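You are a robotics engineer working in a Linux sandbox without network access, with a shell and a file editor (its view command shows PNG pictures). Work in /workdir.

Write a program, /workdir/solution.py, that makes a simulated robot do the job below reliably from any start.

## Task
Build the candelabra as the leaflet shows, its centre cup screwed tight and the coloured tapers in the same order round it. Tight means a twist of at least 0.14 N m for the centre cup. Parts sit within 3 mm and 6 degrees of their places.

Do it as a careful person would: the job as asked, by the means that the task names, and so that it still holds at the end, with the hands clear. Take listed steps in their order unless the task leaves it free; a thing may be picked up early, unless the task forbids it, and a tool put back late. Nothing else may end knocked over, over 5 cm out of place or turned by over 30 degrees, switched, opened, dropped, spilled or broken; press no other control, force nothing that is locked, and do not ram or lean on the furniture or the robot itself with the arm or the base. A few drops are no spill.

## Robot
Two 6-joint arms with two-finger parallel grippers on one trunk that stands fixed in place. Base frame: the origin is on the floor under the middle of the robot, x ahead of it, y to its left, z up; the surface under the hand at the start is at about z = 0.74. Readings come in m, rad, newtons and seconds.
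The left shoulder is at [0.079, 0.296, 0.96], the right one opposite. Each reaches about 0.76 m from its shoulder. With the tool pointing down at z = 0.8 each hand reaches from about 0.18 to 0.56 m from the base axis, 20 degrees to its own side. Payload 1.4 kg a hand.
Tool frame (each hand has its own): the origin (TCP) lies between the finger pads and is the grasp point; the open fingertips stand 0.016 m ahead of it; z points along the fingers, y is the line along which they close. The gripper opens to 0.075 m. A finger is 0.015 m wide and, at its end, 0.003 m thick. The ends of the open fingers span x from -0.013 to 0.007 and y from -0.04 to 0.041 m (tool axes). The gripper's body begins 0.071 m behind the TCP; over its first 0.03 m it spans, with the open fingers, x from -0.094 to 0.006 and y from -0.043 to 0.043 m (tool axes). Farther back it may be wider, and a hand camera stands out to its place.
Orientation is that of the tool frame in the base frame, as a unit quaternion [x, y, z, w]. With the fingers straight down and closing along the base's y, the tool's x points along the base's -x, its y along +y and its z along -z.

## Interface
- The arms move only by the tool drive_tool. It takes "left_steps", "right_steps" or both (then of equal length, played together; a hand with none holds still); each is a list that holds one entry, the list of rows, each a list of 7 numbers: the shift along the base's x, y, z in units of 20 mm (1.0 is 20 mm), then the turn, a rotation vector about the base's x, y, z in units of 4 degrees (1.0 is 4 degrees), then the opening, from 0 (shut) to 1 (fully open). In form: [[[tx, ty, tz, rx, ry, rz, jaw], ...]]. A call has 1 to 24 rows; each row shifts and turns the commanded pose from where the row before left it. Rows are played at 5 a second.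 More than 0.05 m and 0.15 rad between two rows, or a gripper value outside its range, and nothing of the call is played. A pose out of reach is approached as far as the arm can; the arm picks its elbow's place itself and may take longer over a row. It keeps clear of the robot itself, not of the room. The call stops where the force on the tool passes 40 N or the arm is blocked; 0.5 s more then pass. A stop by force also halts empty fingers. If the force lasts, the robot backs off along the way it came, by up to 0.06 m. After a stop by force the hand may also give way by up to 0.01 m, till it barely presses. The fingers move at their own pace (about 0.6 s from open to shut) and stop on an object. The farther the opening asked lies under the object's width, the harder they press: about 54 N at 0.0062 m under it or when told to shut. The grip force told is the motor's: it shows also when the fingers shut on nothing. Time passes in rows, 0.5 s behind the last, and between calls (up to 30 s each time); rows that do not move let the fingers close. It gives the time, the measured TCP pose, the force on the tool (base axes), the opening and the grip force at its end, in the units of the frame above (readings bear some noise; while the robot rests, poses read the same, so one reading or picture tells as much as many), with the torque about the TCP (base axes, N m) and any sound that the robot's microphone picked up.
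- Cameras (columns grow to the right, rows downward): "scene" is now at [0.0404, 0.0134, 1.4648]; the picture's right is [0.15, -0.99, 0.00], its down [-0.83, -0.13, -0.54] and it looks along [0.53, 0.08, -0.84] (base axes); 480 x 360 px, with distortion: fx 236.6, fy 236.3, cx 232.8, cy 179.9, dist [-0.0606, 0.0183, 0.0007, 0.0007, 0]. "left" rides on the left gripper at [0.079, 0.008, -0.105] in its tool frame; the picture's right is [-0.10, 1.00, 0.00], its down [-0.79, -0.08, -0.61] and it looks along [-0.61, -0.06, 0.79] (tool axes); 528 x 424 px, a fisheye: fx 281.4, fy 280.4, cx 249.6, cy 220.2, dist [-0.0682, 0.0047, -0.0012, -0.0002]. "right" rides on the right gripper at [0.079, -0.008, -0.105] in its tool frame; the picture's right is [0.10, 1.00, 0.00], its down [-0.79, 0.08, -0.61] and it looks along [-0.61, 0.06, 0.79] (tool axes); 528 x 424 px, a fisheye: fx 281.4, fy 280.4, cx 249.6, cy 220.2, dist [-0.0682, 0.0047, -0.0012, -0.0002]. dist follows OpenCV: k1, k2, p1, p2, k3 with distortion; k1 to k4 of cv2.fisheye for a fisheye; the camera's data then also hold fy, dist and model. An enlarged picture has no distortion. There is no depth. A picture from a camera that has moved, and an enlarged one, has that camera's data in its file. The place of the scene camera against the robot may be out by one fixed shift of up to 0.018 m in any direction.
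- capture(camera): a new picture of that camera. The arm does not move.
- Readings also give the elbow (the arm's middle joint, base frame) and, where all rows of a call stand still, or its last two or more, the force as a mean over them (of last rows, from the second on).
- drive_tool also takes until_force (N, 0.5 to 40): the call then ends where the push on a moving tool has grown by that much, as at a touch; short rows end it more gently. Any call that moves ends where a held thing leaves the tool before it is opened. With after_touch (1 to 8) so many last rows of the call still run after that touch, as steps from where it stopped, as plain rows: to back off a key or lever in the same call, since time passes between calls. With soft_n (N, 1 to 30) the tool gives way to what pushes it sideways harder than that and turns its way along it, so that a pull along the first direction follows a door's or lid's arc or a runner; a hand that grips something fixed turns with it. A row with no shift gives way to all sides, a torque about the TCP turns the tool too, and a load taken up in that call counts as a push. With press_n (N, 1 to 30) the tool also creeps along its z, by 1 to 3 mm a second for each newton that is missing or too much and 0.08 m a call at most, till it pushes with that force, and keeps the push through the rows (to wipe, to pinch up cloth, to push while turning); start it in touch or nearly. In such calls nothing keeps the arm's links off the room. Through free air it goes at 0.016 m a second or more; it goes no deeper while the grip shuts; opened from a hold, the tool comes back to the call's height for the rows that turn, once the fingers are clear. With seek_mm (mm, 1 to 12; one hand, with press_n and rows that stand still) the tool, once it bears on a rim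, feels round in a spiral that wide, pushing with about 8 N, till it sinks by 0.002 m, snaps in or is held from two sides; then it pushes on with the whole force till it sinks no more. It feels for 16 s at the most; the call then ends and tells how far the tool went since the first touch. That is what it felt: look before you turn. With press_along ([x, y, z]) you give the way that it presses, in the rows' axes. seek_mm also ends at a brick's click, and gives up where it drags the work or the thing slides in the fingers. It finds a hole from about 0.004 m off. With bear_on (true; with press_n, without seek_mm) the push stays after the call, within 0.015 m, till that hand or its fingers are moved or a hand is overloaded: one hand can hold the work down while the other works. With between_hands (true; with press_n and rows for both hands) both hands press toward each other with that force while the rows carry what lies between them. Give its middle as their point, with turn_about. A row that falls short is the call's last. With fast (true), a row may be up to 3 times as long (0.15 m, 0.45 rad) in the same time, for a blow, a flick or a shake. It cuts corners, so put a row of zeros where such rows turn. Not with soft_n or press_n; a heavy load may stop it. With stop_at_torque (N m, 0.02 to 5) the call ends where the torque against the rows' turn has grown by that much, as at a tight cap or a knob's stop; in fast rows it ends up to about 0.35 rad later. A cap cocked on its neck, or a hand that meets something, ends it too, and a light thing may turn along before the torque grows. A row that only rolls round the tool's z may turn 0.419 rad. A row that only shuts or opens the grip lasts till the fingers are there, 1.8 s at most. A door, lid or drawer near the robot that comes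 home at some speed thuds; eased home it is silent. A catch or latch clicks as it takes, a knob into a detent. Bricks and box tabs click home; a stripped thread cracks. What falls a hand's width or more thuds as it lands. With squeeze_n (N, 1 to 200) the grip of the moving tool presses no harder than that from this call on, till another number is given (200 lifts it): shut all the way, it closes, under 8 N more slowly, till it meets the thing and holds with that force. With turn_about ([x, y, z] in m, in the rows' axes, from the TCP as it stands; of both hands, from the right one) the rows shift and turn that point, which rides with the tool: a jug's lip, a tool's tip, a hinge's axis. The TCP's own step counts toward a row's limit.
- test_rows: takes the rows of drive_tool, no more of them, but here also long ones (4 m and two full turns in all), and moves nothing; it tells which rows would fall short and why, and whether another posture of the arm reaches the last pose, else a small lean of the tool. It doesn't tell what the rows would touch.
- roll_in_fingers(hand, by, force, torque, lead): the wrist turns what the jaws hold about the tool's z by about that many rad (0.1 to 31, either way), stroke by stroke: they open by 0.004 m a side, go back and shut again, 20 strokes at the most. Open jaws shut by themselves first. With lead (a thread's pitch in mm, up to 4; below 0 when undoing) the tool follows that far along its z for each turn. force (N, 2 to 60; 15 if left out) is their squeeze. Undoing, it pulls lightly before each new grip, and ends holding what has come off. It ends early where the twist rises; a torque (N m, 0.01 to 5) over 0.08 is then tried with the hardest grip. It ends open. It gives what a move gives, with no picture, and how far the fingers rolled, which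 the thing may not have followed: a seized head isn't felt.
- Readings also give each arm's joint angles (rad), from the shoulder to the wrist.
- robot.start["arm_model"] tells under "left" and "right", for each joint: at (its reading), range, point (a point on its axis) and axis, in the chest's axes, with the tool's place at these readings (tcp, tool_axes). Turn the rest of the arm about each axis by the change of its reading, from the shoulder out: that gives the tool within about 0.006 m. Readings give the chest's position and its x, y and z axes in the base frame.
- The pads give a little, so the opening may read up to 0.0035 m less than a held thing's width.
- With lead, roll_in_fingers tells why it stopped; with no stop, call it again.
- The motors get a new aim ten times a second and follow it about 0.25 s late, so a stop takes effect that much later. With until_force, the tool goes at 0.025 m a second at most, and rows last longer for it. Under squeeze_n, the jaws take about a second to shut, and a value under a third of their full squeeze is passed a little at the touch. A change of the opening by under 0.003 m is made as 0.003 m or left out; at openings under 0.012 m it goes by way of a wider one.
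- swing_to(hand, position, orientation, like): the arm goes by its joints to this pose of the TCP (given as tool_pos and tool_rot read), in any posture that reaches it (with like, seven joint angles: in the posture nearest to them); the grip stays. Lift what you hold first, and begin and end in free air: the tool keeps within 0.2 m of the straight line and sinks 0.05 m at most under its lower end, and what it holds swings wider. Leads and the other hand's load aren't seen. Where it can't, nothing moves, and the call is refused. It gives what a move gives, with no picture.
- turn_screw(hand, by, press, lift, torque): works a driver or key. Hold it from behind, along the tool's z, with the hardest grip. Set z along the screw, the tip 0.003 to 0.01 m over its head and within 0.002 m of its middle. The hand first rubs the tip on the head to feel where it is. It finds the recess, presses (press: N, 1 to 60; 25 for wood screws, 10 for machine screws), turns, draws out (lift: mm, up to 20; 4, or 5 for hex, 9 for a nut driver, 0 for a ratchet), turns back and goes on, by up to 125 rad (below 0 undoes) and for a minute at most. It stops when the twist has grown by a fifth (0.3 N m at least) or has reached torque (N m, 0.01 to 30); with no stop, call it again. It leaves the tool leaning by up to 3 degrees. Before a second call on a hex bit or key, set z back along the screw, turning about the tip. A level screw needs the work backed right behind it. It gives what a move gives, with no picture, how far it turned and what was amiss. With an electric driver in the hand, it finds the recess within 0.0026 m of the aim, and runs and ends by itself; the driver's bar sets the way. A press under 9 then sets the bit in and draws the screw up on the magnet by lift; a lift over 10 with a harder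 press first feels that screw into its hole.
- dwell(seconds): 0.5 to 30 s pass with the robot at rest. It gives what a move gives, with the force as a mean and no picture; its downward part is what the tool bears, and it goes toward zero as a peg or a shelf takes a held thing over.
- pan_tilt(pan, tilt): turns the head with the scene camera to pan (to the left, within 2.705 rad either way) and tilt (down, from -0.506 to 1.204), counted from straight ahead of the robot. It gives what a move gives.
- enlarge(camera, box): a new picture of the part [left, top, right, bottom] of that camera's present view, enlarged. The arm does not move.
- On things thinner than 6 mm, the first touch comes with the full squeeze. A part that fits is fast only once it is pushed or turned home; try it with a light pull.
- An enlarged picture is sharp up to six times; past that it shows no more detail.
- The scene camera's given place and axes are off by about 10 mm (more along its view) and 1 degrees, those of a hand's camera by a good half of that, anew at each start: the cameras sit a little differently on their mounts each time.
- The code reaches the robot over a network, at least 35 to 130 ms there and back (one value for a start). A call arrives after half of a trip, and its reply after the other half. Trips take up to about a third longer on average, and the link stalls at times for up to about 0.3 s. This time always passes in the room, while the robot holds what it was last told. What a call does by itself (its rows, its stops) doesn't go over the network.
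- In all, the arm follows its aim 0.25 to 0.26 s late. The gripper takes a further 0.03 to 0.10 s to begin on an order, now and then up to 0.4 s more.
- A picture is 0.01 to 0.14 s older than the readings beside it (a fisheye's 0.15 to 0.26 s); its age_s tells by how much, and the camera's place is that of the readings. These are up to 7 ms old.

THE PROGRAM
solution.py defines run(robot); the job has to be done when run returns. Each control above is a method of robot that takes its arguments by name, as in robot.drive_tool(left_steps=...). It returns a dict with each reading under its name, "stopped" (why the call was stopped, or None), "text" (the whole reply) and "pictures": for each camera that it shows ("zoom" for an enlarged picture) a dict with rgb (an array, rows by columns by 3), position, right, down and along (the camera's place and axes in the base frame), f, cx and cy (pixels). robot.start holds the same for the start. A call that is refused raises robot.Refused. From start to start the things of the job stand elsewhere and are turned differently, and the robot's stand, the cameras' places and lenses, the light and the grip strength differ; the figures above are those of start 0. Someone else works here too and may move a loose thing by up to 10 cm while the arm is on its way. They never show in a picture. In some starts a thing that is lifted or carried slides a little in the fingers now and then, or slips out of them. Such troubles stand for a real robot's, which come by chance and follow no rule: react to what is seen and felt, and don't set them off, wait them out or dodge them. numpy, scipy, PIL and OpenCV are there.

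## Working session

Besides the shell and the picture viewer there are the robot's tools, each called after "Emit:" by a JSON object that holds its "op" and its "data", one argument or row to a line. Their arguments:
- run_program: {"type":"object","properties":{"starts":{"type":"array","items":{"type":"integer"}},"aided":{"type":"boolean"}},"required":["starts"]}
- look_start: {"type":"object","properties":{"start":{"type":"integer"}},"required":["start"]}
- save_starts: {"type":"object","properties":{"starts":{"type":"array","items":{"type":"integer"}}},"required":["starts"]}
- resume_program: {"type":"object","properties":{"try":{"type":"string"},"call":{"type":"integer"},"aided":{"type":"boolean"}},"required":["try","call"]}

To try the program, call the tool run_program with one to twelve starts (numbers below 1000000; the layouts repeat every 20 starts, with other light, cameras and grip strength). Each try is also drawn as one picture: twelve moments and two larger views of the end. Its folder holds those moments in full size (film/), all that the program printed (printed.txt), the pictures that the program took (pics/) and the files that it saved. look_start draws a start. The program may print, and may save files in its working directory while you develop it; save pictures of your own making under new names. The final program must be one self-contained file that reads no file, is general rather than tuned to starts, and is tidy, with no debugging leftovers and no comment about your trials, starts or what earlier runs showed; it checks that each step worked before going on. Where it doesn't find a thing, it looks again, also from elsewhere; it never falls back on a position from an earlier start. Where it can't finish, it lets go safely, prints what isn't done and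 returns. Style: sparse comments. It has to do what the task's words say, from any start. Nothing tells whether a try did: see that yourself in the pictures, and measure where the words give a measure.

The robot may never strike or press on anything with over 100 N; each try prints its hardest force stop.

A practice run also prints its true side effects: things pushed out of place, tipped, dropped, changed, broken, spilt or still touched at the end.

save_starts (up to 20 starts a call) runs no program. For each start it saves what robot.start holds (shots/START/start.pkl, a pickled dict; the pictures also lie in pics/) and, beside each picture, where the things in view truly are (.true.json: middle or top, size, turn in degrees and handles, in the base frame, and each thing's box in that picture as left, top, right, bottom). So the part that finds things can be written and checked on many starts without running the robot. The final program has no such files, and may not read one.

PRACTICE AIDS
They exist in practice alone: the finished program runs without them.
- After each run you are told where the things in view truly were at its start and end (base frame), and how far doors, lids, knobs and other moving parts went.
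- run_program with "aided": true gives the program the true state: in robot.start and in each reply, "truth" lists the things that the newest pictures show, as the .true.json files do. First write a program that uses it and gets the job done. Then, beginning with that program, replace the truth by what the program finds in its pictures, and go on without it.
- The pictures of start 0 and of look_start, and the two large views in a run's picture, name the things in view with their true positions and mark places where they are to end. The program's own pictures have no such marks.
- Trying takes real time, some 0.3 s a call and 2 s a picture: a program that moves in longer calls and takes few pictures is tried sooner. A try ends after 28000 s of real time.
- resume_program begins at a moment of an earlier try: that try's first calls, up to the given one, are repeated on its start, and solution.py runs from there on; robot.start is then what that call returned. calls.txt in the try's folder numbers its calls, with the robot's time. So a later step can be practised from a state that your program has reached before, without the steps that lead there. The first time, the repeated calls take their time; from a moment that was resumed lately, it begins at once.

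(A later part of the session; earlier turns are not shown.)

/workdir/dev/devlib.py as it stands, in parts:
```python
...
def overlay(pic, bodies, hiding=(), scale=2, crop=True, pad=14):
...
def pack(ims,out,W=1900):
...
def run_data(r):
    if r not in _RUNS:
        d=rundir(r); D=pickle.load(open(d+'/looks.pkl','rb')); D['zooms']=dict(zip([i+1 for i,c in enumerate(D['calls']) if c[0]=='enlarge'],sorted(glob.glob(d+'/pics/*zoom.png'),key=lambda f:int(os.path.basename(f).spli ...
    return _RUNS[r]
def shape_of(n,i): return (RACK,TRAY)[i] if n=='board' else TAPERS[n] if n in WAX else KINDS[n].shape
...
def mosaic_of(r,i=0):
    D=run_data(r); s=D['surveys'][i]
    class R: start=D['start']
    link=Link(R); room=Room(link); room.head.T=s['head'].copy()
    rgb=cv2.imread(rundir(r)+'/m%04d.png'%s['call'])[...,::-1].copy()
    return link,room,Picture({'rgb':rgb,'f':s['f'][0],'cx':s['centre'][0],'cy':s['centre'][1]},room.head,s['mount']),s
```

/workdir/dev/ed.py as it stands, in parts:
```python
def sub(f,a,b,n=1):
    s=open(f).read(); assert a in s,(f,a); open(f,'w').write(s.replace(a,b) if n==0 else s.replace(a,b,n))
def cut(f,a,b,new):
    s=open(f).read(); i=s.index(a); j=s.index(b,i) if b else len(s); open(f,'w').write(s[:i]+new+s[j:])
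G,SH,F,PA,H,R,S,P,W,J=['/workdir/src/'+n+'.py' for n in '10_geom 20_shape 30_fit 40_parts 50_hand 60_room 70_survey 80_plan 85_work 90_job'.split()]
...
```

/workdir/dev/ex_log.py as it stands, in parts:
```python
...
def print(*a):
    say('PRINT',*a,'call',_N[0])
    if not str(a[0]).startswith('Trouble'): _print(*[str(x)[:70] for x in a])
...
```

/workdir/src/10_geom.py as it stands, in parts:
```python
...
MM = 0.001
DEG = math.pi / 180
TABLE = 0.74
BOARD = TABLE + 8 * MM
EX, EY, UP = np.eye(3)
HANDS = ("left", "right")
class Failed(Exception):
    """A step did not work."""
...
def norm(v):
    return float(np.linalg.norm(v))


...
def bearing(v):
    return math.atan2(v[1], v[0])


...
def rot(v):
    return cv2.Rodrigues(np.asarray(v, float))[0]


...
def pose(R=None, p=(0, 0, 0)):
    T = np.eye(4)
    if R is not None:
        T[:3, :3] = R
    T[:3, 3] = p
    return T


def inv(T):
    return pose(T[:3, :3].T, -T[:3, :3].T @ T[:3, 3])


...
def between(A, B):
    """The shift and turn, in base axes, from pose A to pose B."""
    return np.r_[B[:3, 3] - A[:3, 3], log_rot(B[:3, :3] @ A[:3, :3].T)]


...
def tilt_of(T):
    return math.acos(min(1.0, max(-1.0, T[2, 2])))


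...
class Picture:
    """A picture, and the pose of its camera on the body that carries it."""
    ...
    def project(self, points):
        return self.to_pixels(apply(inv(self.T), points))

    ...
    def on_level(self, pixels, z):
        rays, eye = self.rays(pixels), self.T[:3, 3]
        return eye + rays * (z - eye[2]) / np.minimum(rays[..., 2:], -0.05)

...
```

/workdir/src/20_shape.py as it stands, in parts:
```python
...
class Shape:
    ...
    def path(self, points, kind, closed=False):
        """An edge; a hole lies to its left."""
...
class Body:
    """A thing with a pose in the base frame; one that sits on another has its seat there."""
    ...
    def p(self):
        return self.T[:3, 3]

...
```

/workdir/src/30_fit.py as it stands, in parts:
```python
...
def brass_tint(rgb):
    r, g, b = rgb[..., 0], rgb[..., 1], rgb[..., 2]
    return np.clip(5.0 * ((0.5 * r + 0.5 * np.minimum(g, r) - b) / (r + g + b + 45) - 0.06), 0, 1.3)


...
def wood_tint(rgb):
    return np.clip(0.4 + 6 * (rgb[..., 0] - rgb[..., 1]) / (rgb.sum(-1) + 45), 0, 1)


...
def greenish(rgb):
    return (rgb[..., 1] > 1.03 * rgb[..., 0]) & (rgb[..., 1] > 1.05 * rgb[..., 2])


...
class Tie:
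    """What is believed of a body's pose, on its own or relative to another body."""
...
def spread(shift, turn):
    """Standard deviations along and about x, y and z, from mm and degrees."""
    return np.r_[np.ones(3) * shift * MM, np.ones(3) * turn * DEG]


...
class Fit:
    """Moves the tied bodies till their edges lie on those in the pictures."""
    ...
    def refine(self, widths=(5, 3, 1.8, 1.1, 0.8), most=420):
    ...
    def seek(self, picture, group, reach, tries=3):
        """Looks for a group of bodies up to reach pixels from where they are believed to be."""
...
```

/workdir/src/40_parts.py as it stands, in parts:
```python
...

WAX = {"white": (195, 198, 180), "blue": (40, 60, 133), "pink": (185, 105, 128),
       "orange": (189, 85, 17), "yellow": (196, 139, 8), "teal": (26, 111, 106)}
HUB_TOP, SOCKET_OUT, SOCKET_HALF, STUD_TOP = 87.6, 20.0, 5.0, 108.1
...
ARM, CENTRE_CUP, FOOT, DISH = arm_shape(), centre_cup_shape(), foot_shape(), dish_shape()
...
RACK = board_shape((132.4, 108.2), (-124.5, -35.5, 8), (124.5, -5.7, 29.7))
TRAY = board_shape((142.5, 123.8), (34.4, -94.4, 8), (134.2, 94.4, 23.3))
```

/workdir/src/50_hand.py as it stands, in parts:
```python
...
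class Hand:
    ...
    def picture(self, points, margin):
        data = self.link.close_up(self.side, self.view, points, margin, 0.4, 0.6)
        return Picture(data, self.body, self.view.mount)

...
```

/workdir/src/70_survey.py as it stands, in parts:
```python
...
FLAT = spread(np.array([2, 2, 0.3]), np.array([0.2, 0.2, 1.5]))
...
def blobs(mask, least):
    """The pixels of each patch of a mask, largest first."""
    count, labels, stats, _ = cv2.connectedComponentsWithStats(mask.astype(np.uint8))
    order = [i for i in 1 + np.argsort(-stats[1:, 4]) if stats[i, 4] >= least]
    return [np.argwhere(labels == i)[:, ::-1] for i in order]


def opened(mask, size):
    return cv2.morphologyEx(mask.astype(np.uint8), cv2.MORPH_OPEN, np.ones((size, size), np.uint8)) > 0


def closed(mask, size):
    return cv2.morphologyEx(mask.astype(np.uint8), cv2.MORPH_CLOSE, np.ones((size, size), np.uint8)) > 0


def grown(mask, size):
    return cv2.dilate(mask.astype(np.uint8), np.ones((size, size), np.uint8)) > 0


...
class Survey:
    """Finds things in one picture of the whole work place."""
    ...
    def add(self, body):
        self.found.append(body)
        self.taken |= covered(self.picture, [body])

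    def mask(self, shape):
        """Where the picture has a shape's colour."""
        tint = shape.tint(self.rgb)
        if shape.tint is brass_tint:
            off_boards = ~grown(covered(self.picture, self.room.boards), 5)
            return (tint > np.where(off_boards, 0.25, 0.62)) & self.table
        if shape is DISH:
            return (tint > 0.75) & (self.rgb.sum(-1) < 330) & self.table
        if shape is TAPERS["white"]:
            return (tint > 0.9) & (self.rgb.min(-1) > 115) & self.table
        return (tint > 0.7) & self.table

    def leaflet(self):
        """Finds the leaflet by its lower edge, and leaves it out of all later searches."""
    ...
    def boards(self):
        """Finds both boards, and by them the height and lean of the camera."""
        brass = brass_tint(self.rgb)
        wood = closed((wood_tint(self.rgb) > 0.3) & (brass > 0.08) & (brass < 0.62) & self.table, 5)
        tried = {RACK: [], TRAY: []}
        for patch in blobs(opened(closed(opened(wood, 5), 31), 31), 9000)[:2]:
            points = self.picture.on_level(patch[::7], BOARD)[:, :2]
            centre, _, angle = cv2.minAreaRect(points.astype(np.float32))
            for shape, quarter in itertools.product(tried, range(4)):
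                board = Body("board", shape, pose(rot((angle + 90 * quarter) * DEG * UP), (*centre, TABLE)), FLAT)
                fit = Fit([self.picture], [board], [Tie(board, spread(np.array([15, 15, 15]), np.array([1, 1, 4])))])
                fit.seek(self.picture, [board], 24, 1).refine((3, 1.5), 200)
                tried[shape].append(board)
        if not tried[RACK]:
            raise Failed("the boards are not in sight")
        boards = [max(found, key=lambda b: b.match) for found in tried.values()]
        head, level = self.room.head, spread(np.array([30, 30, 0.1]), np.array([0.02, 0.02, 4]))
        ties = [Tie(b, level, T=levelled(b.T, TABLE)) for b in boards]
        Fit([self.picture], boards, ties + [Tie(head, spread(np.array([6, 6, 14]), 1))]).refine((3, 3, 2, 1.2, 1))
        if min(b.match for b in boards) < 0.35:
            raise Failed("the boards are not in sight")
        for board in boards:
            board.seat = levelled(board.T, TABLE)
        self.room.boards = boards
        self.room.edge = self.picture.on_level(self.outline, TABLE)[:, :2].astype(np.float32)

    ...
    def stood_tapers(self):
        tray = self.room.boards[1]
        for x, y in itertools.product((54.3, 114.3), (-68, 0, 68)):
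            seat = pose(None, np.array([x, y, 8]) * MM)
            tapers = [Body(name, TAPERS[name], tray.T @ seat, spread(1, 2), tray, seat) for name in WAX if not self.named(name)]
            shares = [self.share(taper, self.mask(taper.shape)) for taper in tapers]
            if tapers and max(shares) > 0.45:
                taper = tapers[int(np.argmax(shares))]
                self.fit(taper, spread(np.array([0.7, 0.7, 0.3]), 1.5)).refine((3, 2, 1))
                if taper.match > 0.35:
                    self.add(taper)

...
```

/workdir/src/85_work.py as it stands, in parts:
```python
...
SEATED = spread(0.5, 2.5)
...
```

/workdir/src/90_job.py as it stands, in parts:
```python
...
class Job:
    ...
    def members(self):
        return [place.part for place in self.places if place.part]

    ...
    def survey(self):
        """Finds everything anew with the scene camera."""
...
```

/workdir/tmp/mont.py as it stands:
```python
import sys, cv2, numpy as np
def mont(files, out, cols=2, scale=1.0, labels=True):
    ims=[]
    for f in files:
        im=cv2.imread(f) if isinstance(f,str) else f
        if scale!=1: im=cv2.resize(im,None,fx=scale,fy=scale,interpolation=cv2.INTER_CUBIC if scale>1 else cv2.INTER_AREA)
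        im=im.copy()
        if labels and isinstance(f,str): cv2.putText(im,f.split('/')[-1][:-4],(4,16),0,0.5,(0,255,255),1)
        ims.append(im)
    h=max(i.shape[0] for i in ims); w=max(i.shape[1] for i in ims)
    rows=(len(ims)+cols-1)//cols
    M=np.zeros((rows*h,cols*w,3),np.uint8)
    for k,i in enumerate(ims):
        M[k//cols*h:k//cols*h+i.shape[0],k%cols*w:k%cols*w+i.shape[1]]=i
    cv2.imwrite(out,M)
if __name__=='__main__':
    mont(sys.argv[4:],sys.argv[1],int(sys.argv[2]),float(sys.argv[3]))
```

View /workdir/tmp/a.png

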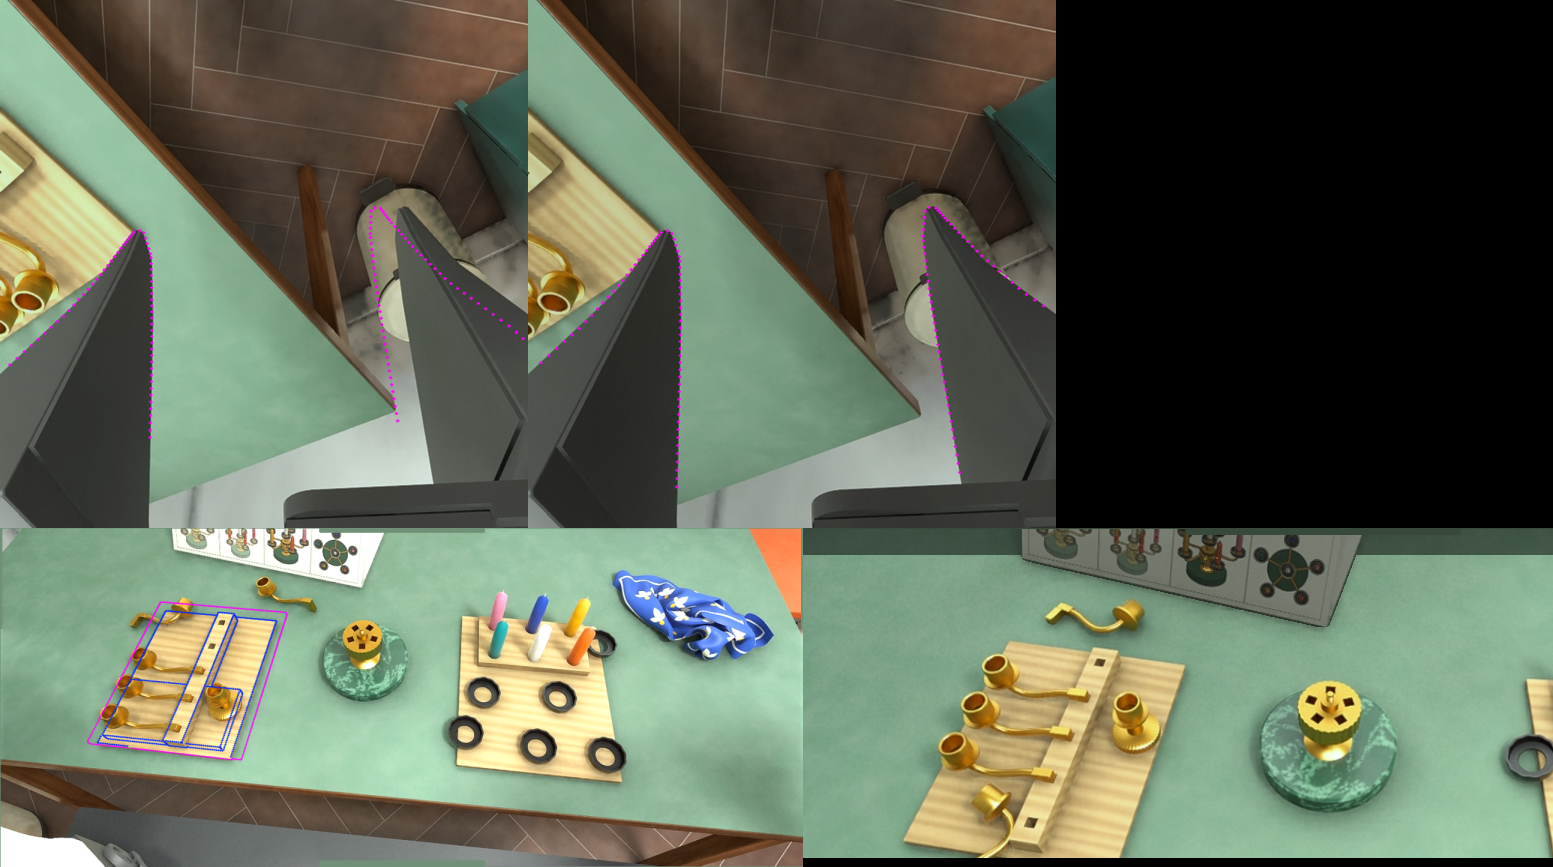

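```bash
cd /workdir && cat > dev/svtest.py <<'E'
exec(open('/workdir/dev/devlib.py').read())
# svtest.py [run:index ...] : runs Job.survey on recorded mosaics
from multiprocessing import Pool
def job_of(r,i,warp=None):
    link,room,pic,s=mosaic_of(r,i)
    if warp: pic=Picture({'rgb':warp(pic.rgb),'f':pic.f[0],'cx':pic.centre[0],'cy':pic.centre[1]},room.head,pic.mount)
    class R: start=run_data(r)['start']
    job=Job(R); job.room=room; job.planner.room=room; room.mosaic=lambda: pic
    for w in job.workers: w.park=lambda:None; w.room=room
    job.read_leaflet=lambda card:None
    P=s['parts']; foot=[T for n,T,on in P if n=='foot']
    if foot: job.foot.T=foot[0].copy()
    for pl in job.places:
        if pl.on:
            for n,T,on in P:
                if on==pl.on.name and (n==pl.name or pl.name is None and n in WAX) and norm(T[:3,3]-pl.T[:3,3])<4*MM:
                    pl.part=Body(n,shape_of(n,0),T.copy(),SEATED,pl.on,inv(pl.on.T)@T)
    held=[n for n,T,on in P if on in HANDS]
    return job,pic,s,held
def one(a):
    r,i=a[:2]; warp=WARPS[a[2]] if len(a)>2 else None
    job,pic,s,held=job_of(r,i,warp); m=len(job.members()); t=time.time()
    try: job.survey()
    except Failed as e: return f'{a} FAILED {e}'
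    want={'arm':5,'dish':6,'centre cup':1,'foot':1,**dict.fromkeys(WAX,1)}
    for n in [b.name for b in job.room.parts]+held: want[n]-=1
    miss={k:v for k,v in want.items() if v}
    if os.environ.get('DRAW'): cv2.imwrite('/workdir/tmp/sv_%s_%d.png'%(r,i),overlay(pic,job.room.parts+job.room.boards,(),1,True,40))
    return f'{a} miss {miss} members {len(job.members())}/{m} {time.time()-t:.0f}s' if miss or m!=len(job.members()) else None
def gam(g,k): return lambda rgb: np.clip((rgb/128.)**g*128*np.array(k),0,255).astype(np.uint8)
WARPS={'hi':gam(1.2,(1.05,1.02,1)),'lo':gam(.82,(.97,1,1.02))}
if __name__=='__main__':
    if sys.argv[1:] and ':' in sys.argv[1]: L=[(a.split(':')[0],int(a.split(':')[1])) for a in sys.argv[1:]]
    else:
        L=[]
        for d in sorted(sum([glob.glob(f'/workdir/runs/{p}*/looks.pkl') for p in sys.argv[1:] or ['014','016']],[])):
            r=d.split('/')[-2]; n=len(run_data(r)['surveys']); L+=[(r,int(i)) for i in sorted(set(np.linspace(0,n-1,min(n,4)).astype(int)))]
            if os.environ.get('WARP'): L+=[(r,0,'hi'),(r,0,'lo')]
    with Pool(2) as p:
        out=[o for o in p.map(one,L,1) if o]
    print(len(L),'surveys');print('\n'.join(out))
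E
cat > tmp/e1.py <<'E'
exec(open('/workdir/dev/ed.py').read())
sub(PA,'''WAX = {"white": (195, 198, 180), "blue": (40, 60, 133), "pink": (185, 105, 128),
       "orange": (189, 85, 17), "yellow": (196, 139, 8), "teal": (26, 111, 106)}''','''WAX = {"white": (210, 215, 195), "blue": (50, 70, 143), "pink": (203, 121, 141),
       "orange": (208, 98, 24), "yellow": (211, 156, 16), "teal": (39, 127, 120)}''')
sub(S,'''            return (tint > 0.75) & (self.rgb.sum(-1) < 330) & self.table''','''            return (tint > 0.4) & (self.rgb.sum(-1) < 450) & ~(greenish(self.rgb) & (tint < 0.9)) & self.table''')
sub(S,'''        return (tint > 0.7) & self.table''','''        return (tint > 0.6) & self.table''')
sub(S,'max(shares) > 0.45','max(shares) > 0.35')
cut(S,'''        wood = closed((wood_tint''','''            centre, _, angle''','''        wood = opened((wood_tint(self.rgb) > 0.3) & (brass > 0.03) & (brass < 0.62) & self.table, 5)
        patches = [patch[wood[tuple(patch.T[::-1])]] for patch in blobs(opened(self.table & ~greenish(self.rgb), 31), 9000)]
        tried = {RACK: [], TRAY: []}
        for patch in sorted((patch for patch in patches if len(patch) > 4000), key=len)[-2:]:
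            points = self.picture.on_level(patch[::7], BOARD)[:, :2]
''')
E
cat dev/ed.py | head -20; python3 tmp/e1.py; sed -n '/def boards/,/tried\[shape\].append/p' src/70_survey.py
```

```text
def sub(f,a,b,n=1):
    s=open(f).read(); assert a in s,(f,a); open(f,'w').write(s.replace(a,b) if n==0 else s.replace(a,b,n))
def cut(f,a,b,new):
    s=open(f).read(); i=s.index(a); j=s.index(b,i) if b else len(s); open(f,'w').write(s[:i]+new+s[j:])
G,SH,F,PA,H,R,S,P,W,J=['/workdir/src/'+n+'.py' for n in '10_geom 20_shape 30_fit 40_parts 50_hand 60_room 70_survey 80_plan 85_work 90_job'.split()]
X='/workdir/dev/ex_log.py'
    def boards(self):
        """Finds both boards, and by them the height and lean of the camera."""
        brass = brass_tint(self.rgb)
        wood = opened((wood_tint(self.rgb) > 0.3) & (brass > 0.03) & (brass < 0.62) & self.table, 5)
        patches = [patch[wood[tuple(patch.T[::-1])]] for patch in blobs(opened(self.table & ~greenish(self.rgb), 31), 9000)]
        tried = {RACK: [], TRAY: []}
        for patch in sorted((patch for patch in patches if len(patch) > 4000), key=len)[-2:]:
            points = self.picture.on_level(patch[::7], BOARD)[:, :2]
            centre, _, angle = cv2.minAreaRect(points.astype(np.float32))
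            for shape, quarter in itertools.product(tried, range(4)):
                board = Body("board", shape, pose(rot((angle + 90 * quarter) * DEG * UP), (*centre, TABLE)), FLAT)
                fit = Fit([self.picture], [board], [Tie(board, spread(np.array([15, 15, 15]), np.array([1, 1, 4])))])
                fit.seek(self.picture, [board], 24, 1).refine((3, 1.5), 200)
                tried[shape].append(board)
```

```bash
cd /workdir && time WARP=1 python3 dev/svtest.py 2>&1 | cut -c1-200
```

```text
69 surveys
('014_start20', 0, 'lo') FAILED the boards are not in sight
('014_start23', 0) FAILED the boards are not in sight
('014_start23', 3) FAILED the boards are not in sight
('014_start23', 0, 'lo') FAILED the boards are not in sight
('016_start20', 0, 'lo') FAILED the boards are not in sight
('016_start21', 70) miss {'arm': 1} members 4/4 5s
('016_start23', 0) FAILED the boards are not in sight
('016_start23', 3) FAILED the boards are not in sight
('016_start23', 7) FAILED the boards are not in sight
('016_start23', 11) FAILED the boards are not in sight
('016_start23', 0, 'lo') FAILED the boards are not in sight
('016_start33', 0) FAILED the boards are not in sight
('016_start33', 0, 'hi') FAILED the boards are not in sight
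('016_start34', 4) miss {'arm': 1} members 0/0 4s
('016_start34', 8) miss {'arm': 1} members 4/4 4s
('016_start34', 12) miss {'arm': 1} members 4/4 4s
('016_start34', 0, 'lo') miss {'arm': 1} members 0/0 5s
('016_start36', 0, 'lo') FAILED the foot is not in sight
real	2m15.631s
user	4m21.729s
sys	0m1.034s
```

```bash
cd /workdir && cat > tmp/c5.py <<'E'
exec(open('/workdir/dev/devlib.py').read())
ims=[]
for r,i in (('016_start23',0),('016_start33',0),('016_start34',8)):
    link,room,pic,s=mosaic_of(r,i); self=Survey(room,pic); brass=brass_tint(self.rgb)
    wood = opened((wood_tint(self.rgb) > 0.3) & (brass > 0.03) & (brass < 0.62) & self.table, 5)
    im=pic.rgb[...,::-1].copy(); im[wood]=im[wood]//2+(100,0,100); th=opened(self.table & ~greenish(self.rgb), 31); im[~th]//=2
    if i: im=pic.rgb[...,::-1].copy()
    ims.append(cv2.resize(im[:470,100:1200],None,fx=.7,fy=.7,interpolation=cv2.INTER_AREA))
    if not i:
        for p in ((300,300),(850,330),(900,400),(640,480)): print(self.rgb[p[1],p[0]].round(),wood_tint(self.rgb)[p[1],p[0]].round(2),brass[p[1],p[0]].round(2),end=';')
        print()
pack(ims,'tmp/a.png',1600)
E
python3 tmp/c5.py
```

```text
[109.  73.   8.] 1.0 1.3;[ 98. 101.  91.] 0.35 0.0;[138. 176. 146.] 0.0 0.0;[77. 64. 50.] 0.75 0.14;
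[249. 220. 147.] 0.66 0.37;[253. 229. 156.] 0.61 0.32;[212. 186. 131.] 0.67 0.29;[82. 68. 56.] 0.72 0.08;
```

View /workdir/tmp/a.png

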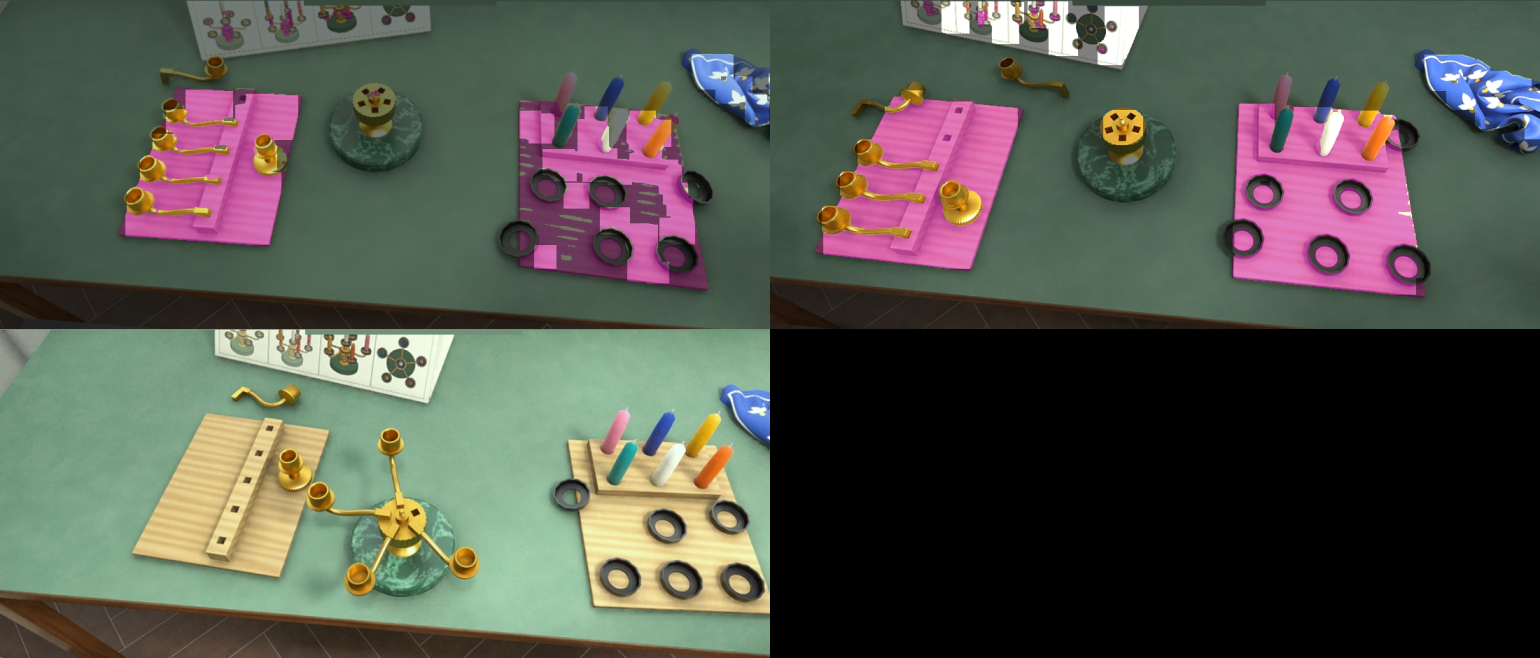

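```bash
cd /workdir && cat > tmp/e1.py <<'E'
exec(open('/workdir/dev/ed.py').read())
sub(F,'''    return (rgb[..., 1] > 1.03 * rgb[..., 0]) & (rgb[..., 1] > 1.05 * rgb[..., 2])''','''    r, g, b = rgb[..., 0], rgb[..., 1], rgb[..., 2]
    return (g > 1.03 * r) & (g > 1.05 * b) & (r < 1.2 * b)''')
E
python3 tmp/e1.py; cat > tmp/c5.py <<'E'
exec(open('/workdir/dev/svtest.py').read().split("if __name__")[0])
ims=[]
link,room,pic,s=mosaic_of('016_start33',0); self=Survey(room,pic); brass=brass_tint(self.rgb)
wood = opened((wood_tint(self.rgb) > 0.3) & (brass > 0.03) & (brass < 0.62) & self.table, 5)
patches = [patch[wood[tuple(patch.T[::-1])]] for patch in blobs(opened(self.table & ~greenish(self.rgb), 31), 9000)]
for patch in sorted((patch for patch in patches if len(patch) > 4000), key=len)[-2:]:
    points = self.picture.on_level(patch[::7], BOARD)[:, :2]
    centre, size, angle = cv2.minAreaRect(points.astype(np.float32)); print(centre,size,angle)
    for shape, quarter in itertools.product((RACK,TRAY), range(4)):
        board = Body("board", shape, pose(rot((angle + 90 * quarter) * DEG * UP), (*centre, TABLE)), FLAT); T0=board.T.copy()
        fit = Fit([self.picture], [board], [Tie(board, spread(np.array([15, 15, 15]), np.array([1, 1, 4])))])
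        fit.seek(self.picture, [board], 24, 1).refine((3, 1.5), 200); print('  %.2f'%board.match,(between(T0,board.T)/np.repeat([MM,DEG],3)).round(0),end='')
    print()
job,pic,s,held=job_of('016_start34',8)
_sh=Survey.share
def sh(self,b,m):
    r=_sh(self,b,m)
    if b.name=='arm' and b.p[0]>.6: print('arm',b.p,'tilt %.0f match %.2f share %.2f'%(tilt_of(b.T)/DEG,b.match,r))
    return r
Survey.share=sh; job.survey()
E
python3 tmp/c5.py
```

```text
(0.4262409210205078, 0.4196785092353821) (0.2314033806324005, 0.29094186425209045) 89.553466796875
  0.35 [ 5.  7. 38.  0. -0. -0.]  0.48 [-15. -10.  23.   0.  -0.  -0.]  0.34 [ 2.  5. 42.  0.  0.  0.]  0.72 [-17. -15.  31.  -0.  -1.  -1.]  0.34 [18. 32. -2. -1.  0.  0.]  0.46 [  7.  20. -13.   0.  -0.  -0.]  0.36 [14. 30.  6. -0.  1. -0.]  0.45 [  6.  19. -12.   0.  -0.  -0.]
(0.4611254334449768, -0.18959374725818634) (0.2648795545101166, 0.3127293884754181) 89.33131408691406
  0.38 [-3.  1. -2.  0.  1. -1.]  0.32 [-14.  22. -13.  -0.  -0.   0.]  0.35 [-9. -2. -7.  1. -1. -0.]  0.34 [-19.  22.  -1.  -0.   1.   0.]  0.31 [18. -5. 16. -2. -0. -2.]  0.36 [-10.   7.   0.  -1.   1.   0.]  0.30 [ 13. -10.  20.   0.  -1.   1.]  0.46 [-9.  7.  3. -0. -0.  0.]
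```

```bash
cd /workdir && cat > tmp/e1.py <<'E'
exec(open('/workdir/dev/ed.py').read())
cut(S,'''        tried = {RACK: [], TRAY: []}''','''        head, level =''','''        patches = sorted((patch for patch in patches if len(patch) > 4000), key=len)[-2:]
        if len(patches) < 2:
            raise Failed("the boards are not in sight")
        pairs = [[self.board(shape, patch) for shape, patch in zip((RACK, TRAY), order)] for order in (patches, patches[::-1])]
        boards = max(pairs, key=lambda pair: pair[0].match + pair[1].match)
''')
sub(S,'''    def boards(self):''','''    def board(self, shape, patch):
        """The best fit of a board to a patch of pixels."""
        centre, size, angle = cv2.minAreaRect(self.picture.on_level(patch[::7], BOARD)[:, :2].astype(np.float32))
        eye, tried = self.picture.T[:3, 3], []
        scale = np.clip(2.07 * math.sqrt(shape.half.prod() / np.prod(size)), 0.94, 1.06)
        for quarter, nearer in itertools.product(range(4), (1, scale)):
            T = pose(rot((angle + 90 * quarter) * DEG * UP), eye + nearer * ((*centre, TABLE) - eye))
            tried.append(Body("board", shape, T, FLAT))
            fit = Fit([self.picture], tried[-1:], [Tie(tried[-1], spread(20, np.array([1, 1, 4])))])
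            fit.seek(self.picture, tried[-1:], 24, 1).refine((3, 1.5), 200)
        return max(tried, key=lambda board: board.match)

    def boards(self):''')
E
python3 tmp/e1.py; cat > tmp/c5.py <<'E'
exec(open('/workdir/dev/svtest.py').read().split("if __name__")[0])
print(one(('016_start33',0)),one(('016_start23',0)))
job,pic,s,held=job_of('016_start34',8)
_h=Survey.hunt
def hh(self,w):
    if 'arm' in w:
        m=self.mask(ARM); px=self.picture.project(np.array([.671,.319,.76])).astype(int); sl=np.s_[px[1]-40:px[1]+40,px[0]-80:px[0]+80]
        print(px,m[sl].sum(),self.table[sl].mean(),self.taken[sl].mean(),[len(p) for p in blobs(closed(opened(m&~grown(self.taken,5),3),7),220)])
    _h(self,w)
Survey.hunt=hh
_gs=Survey.guesses
def gs(self,n,sh,t,p,w):
    r=_gs(self,n,sh,t,p,w)
    if n=='arm': print(n,len(p),p.mean(0),len(r))
    return r
Survey.guesses=gs
job.survey()
E
python3 tmp/c5.py
```

```text
None None
[495  85] 336 0.275 0.0 [2284, 343]
arm 2284 [518.3884 204.1913] 10
arm 343 [495.2945 106.5773] 0
```

```bash
cd /workdir && cat > tmp/c5.py <<'E'
exec(open('/workdir/dev/svtest.py').read().split("if __name__")[0])
ims=[]
for i in (0,8):
    link,room,pic,s=mosaic_of('016_start34',i); self=Survey(room,pic); self.boards(); card=self.leaflet()
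    paper = (self.rgb.min(-1) > 125) & (self.rgb[..., 1] < 1.1 * self.rgb[..., 0]) & (brass_tint(self.rgb) < 0.05)
    im=pic.rgb[...,::-1].copy(); im[paper]=(255,0,255); im[~self.table]//=2; print(card.p,bearing(card.T[:3,0])/DEG)
    ims.append(overlay(Picture({'rgb':im[...,::-1],'f':pic.f[0],'cx':pic.centre[0],'cy':pic.centre[1]},room.head,pic.mount),[card],(),1,False)[:220,250:850])
pack(ims,'tmp/a.png',1600)
E
python3 tmp/c5.py
```

```text
[0.69   0.0535 0.74  ] -9.704430891599783
[0.6832 0.8087 0.74  ] 91.07834938551494
```

View /workdir/tmp/a.png

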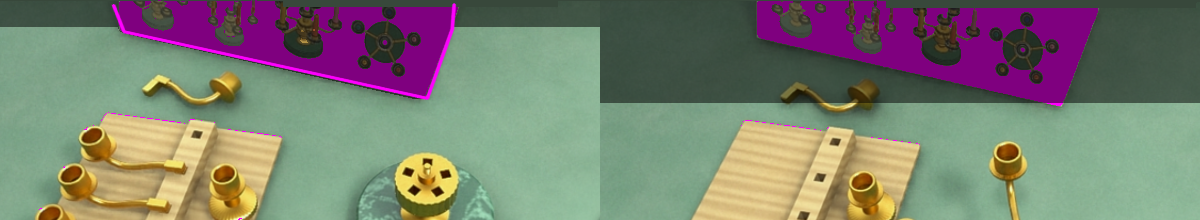

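```bash
cd /workdir && cat > tmp/c6.py <<'E'
exec(open('/workdir/dev/devlib.py').read())
import re,collections
D=run_data('016_start33')
for s in D['sends']:
    if s['call'] in (392,394,396): print(s['call'],s['aims'][-1],s['q1'])
M=collections.defaultdict(list); sw=[]
for d in sorted(glob.glob('runs/016_*')):
    r=os.path.basename(d); D=run_data(r); held={x['call']:x['held'] for x in D['looks']}
    for l in open(d+'/log.txt'):
        if m:=re.match(r'LOOK #(\d+) ok (\w+).*held .*\] (\w\w)(\S+)/\d+ (\w\w)(\S+)/',l):
            h=held[int(m[1])]; M[h].append(float(m[4] if m[3]==h[:2] and m[5]!=h[:2] else m[6] if m[5]==h[:2] else m[4]))
    sw+=[(round(s['q1'][0]*(1 if s['side']=='right' else -1),2),s['side'],r[-2:],s['q1'][1:].round(1).tolist()) for s in D['sends']]
for k,v in M.items(): print(k,len(v),np.percentile(v,[1,5,25,50,90]).round(2))
sw.sort(reverse=True); seen=set()
for s in sw:
    if s[1:3] not in seen: seen.add(s[1:3]); print(s)
E
python3 tmp/c6.py; sed -n '/^class Shape/,/def turned/p' src/20_shape.py; sed -n '/^def tool_axes/,/^$/p;/^def backed/,/^$/p;/^class Body/,/^class Picture/p' src/10_geom.py src/20_shape.py
```

```text
392 [1.1927 0.9227 1.0996 0.8488 2.0008 1.1177] [1.188  0.8993 1.126  0.8431 1.9798 1.1309]
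394 [1.1437 1.0171 1.0602 0.7698 1.9631 1.0711] [1.1531 0.9902 1.0699 0.7939 1.9724 1.0859]
396 [1.1138 1.0785 1.0445 0.7151 1.9532 1.0441] [1.1528 0.9936 1.0663 0.794  1.9725 1.0858]
arm 492 [0.01 0.61 0.71 0.76 0.82]
centre cup 132 [0.2  0.62 0.64 0.67 0.72]
dish 132 [0.   0.   0.58 0.68 0.79]
white 26 [0.37 0.44 0.48 0.55 0.58]
(np.float64(1.2), 'left', '22', [0.0, 1.7, 1.4, 1.6, -0.1])
(np.float64(1.18), 'right', '22', [0.8, 1.1, 0.5, 2.0, 0.4])
(np.float64(1.16), 'right', '23', [0.4, 1.7, 1.0, 1.6, -1.4])
(np.float64(1.16), 'left', '33', [0.1, 1.6, 1.4, 1.5, -0.1])
(np.float64(1.15), 'left', '23', [0.0, 1.7, 1.4, 1.6, -0.1])
(np.float64(1.12), 'left', '29', [1.1, 0.9, 1.1, 1.4, 1.3])
(np.float64(1.11), 'right', '33', [0.6, 1.2, 1.1, 1.5, -0.2])
(np.float64(1.11), 'left', '21', [0.0, 1.7, 1.4, 1.6, -0.1])
(np.float64(1.1), 'right', '29', [0.5, 1.5, 0.6, 1.5, -0.0])
(np.float64(1.1), 'left', '36', [0.1, 1.7, 1.4, 1.6, 0.1])
(np.float64(1.09), 'left', '34', [0.0, 1.7, 1.4, 1.6, 0.0])
(np.float64(1.09), 'left', '20', [0.0, 1.7, 1.4, 1.6, 0.0])
(np.float64(0.97), 'right', '36', [0.4, 1.9, 0.3, 1.6, 0.1])
(np.float64(0.82), 'right', '21', [0.4, 1.8, 0.4, 1.9, 0.5])
(np.float64(-1.09), 'right', '34', [0.0, 1.7, 1.4, 1.6, 0.0])
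(np.float64(-1.09), 'right', '20', [0.0, 1.7, 1.4, 1.6, 0.0])
class Shape:
    """Turned profiles, convex blocks and a bent tube, with the edges they show a camera."""

    def __init__(self, tint=None, spacing=1.5 * MM):
        self.tint, self.spacing = tint, spacing
        self.cones, self.blocks, self.tube, self.pieces = np.zeros((0, 6)), [], None, []
        self.fixed = np.zeros((0, 7))
        self.solids = []

    def path(self, points, kind, closed=False):
        """An edge; a hole lies to its left."""
        points = np.asarray(points, float)
        points = np.vstack([points, points[:1]]) if closed else points
        along = np.r_[0, np.cumsum(np.linalg.norm(np.diff(points, axis=0), axis=1))]
        count = max(2, int(along[-1] / self.spacing))
        at = (np.arange(count) + 0.5) * along[-1] / count
        i = np.searchsorted(along, at) - 1
        tangents = unit(points[i + 1] - points[i])
        places = points[i] + tangents * (at - along[i])[:, None]
        self.fixed = np.vstack([self.fixed, np.c_[places, tangents, np.full(count, kind)]])
        return self

    def circle(self, r, z, kind, x=0.0, lobes=0, depth=0.0):
        a = np.linspace(0, 2 * math.pi, 192, endpoint=False)
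        r = r - depth * np.abs(np.sin(lobes * a / 2))
        return self.path(np.c_[x + r * np.cos(a), r * np.sin(a), np.full(len(a), z)], kind, True)

    def turned(self, profile, x=0.0, creases=(), plain=()):
def backed(T, by):
    """A hand's pose, drawn back along its fingers."""
    return shifted(T, -by * T[..., :3, 2])

def tool_axes(yaw, pitch):
    """Fingers down, leaning by pitch toward yaw, closing along a level line."""
    return rot(yaw * UP) @ rot(-pitch * EY) @ np.diag([-1.0, 1.0, -1.0])

class Body:
    """A thing with a pose in the base frame; one that sits on another has its seat there."""

    def __init__(self, name, shape, T, doubt=None, on=None, seat=None):
        self.name, self.shape, self.T, self.doubt = name, shape, T, doubt
        self.on, self.seat, self.match = on, seat, 0.0

    @property
    def p(self):
        return self.T[:3, 3]

    def point(self, local):
        return apply(self.T, local)

    def middle(self):
        return self.point(self.shape.middle)


def skin(pieces, spacing):
    """Points spread over the surfaces of convex pieces."""
    corners, rest = [], []
    for piece in pieces:
        hull = ConvexHull(piece)
        corners.append(piece[hull.vertices])
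        a, b = piece[hull.simplices.ravel()], piece[np.roll(hull.simplices, 1, 1).ravel()]
        count = int(np.linalg.norm(a - b, axis=1).max() / spacing) + 2
        rest += [a + share * (b - a) for share in np.linspace(0, 1, count + 1)[1:-1]]
    points = np.vstack(corners + rest)
    return points[np.unique(np.floor(points / spacing), axis=0, return_index=True)[1]]
```

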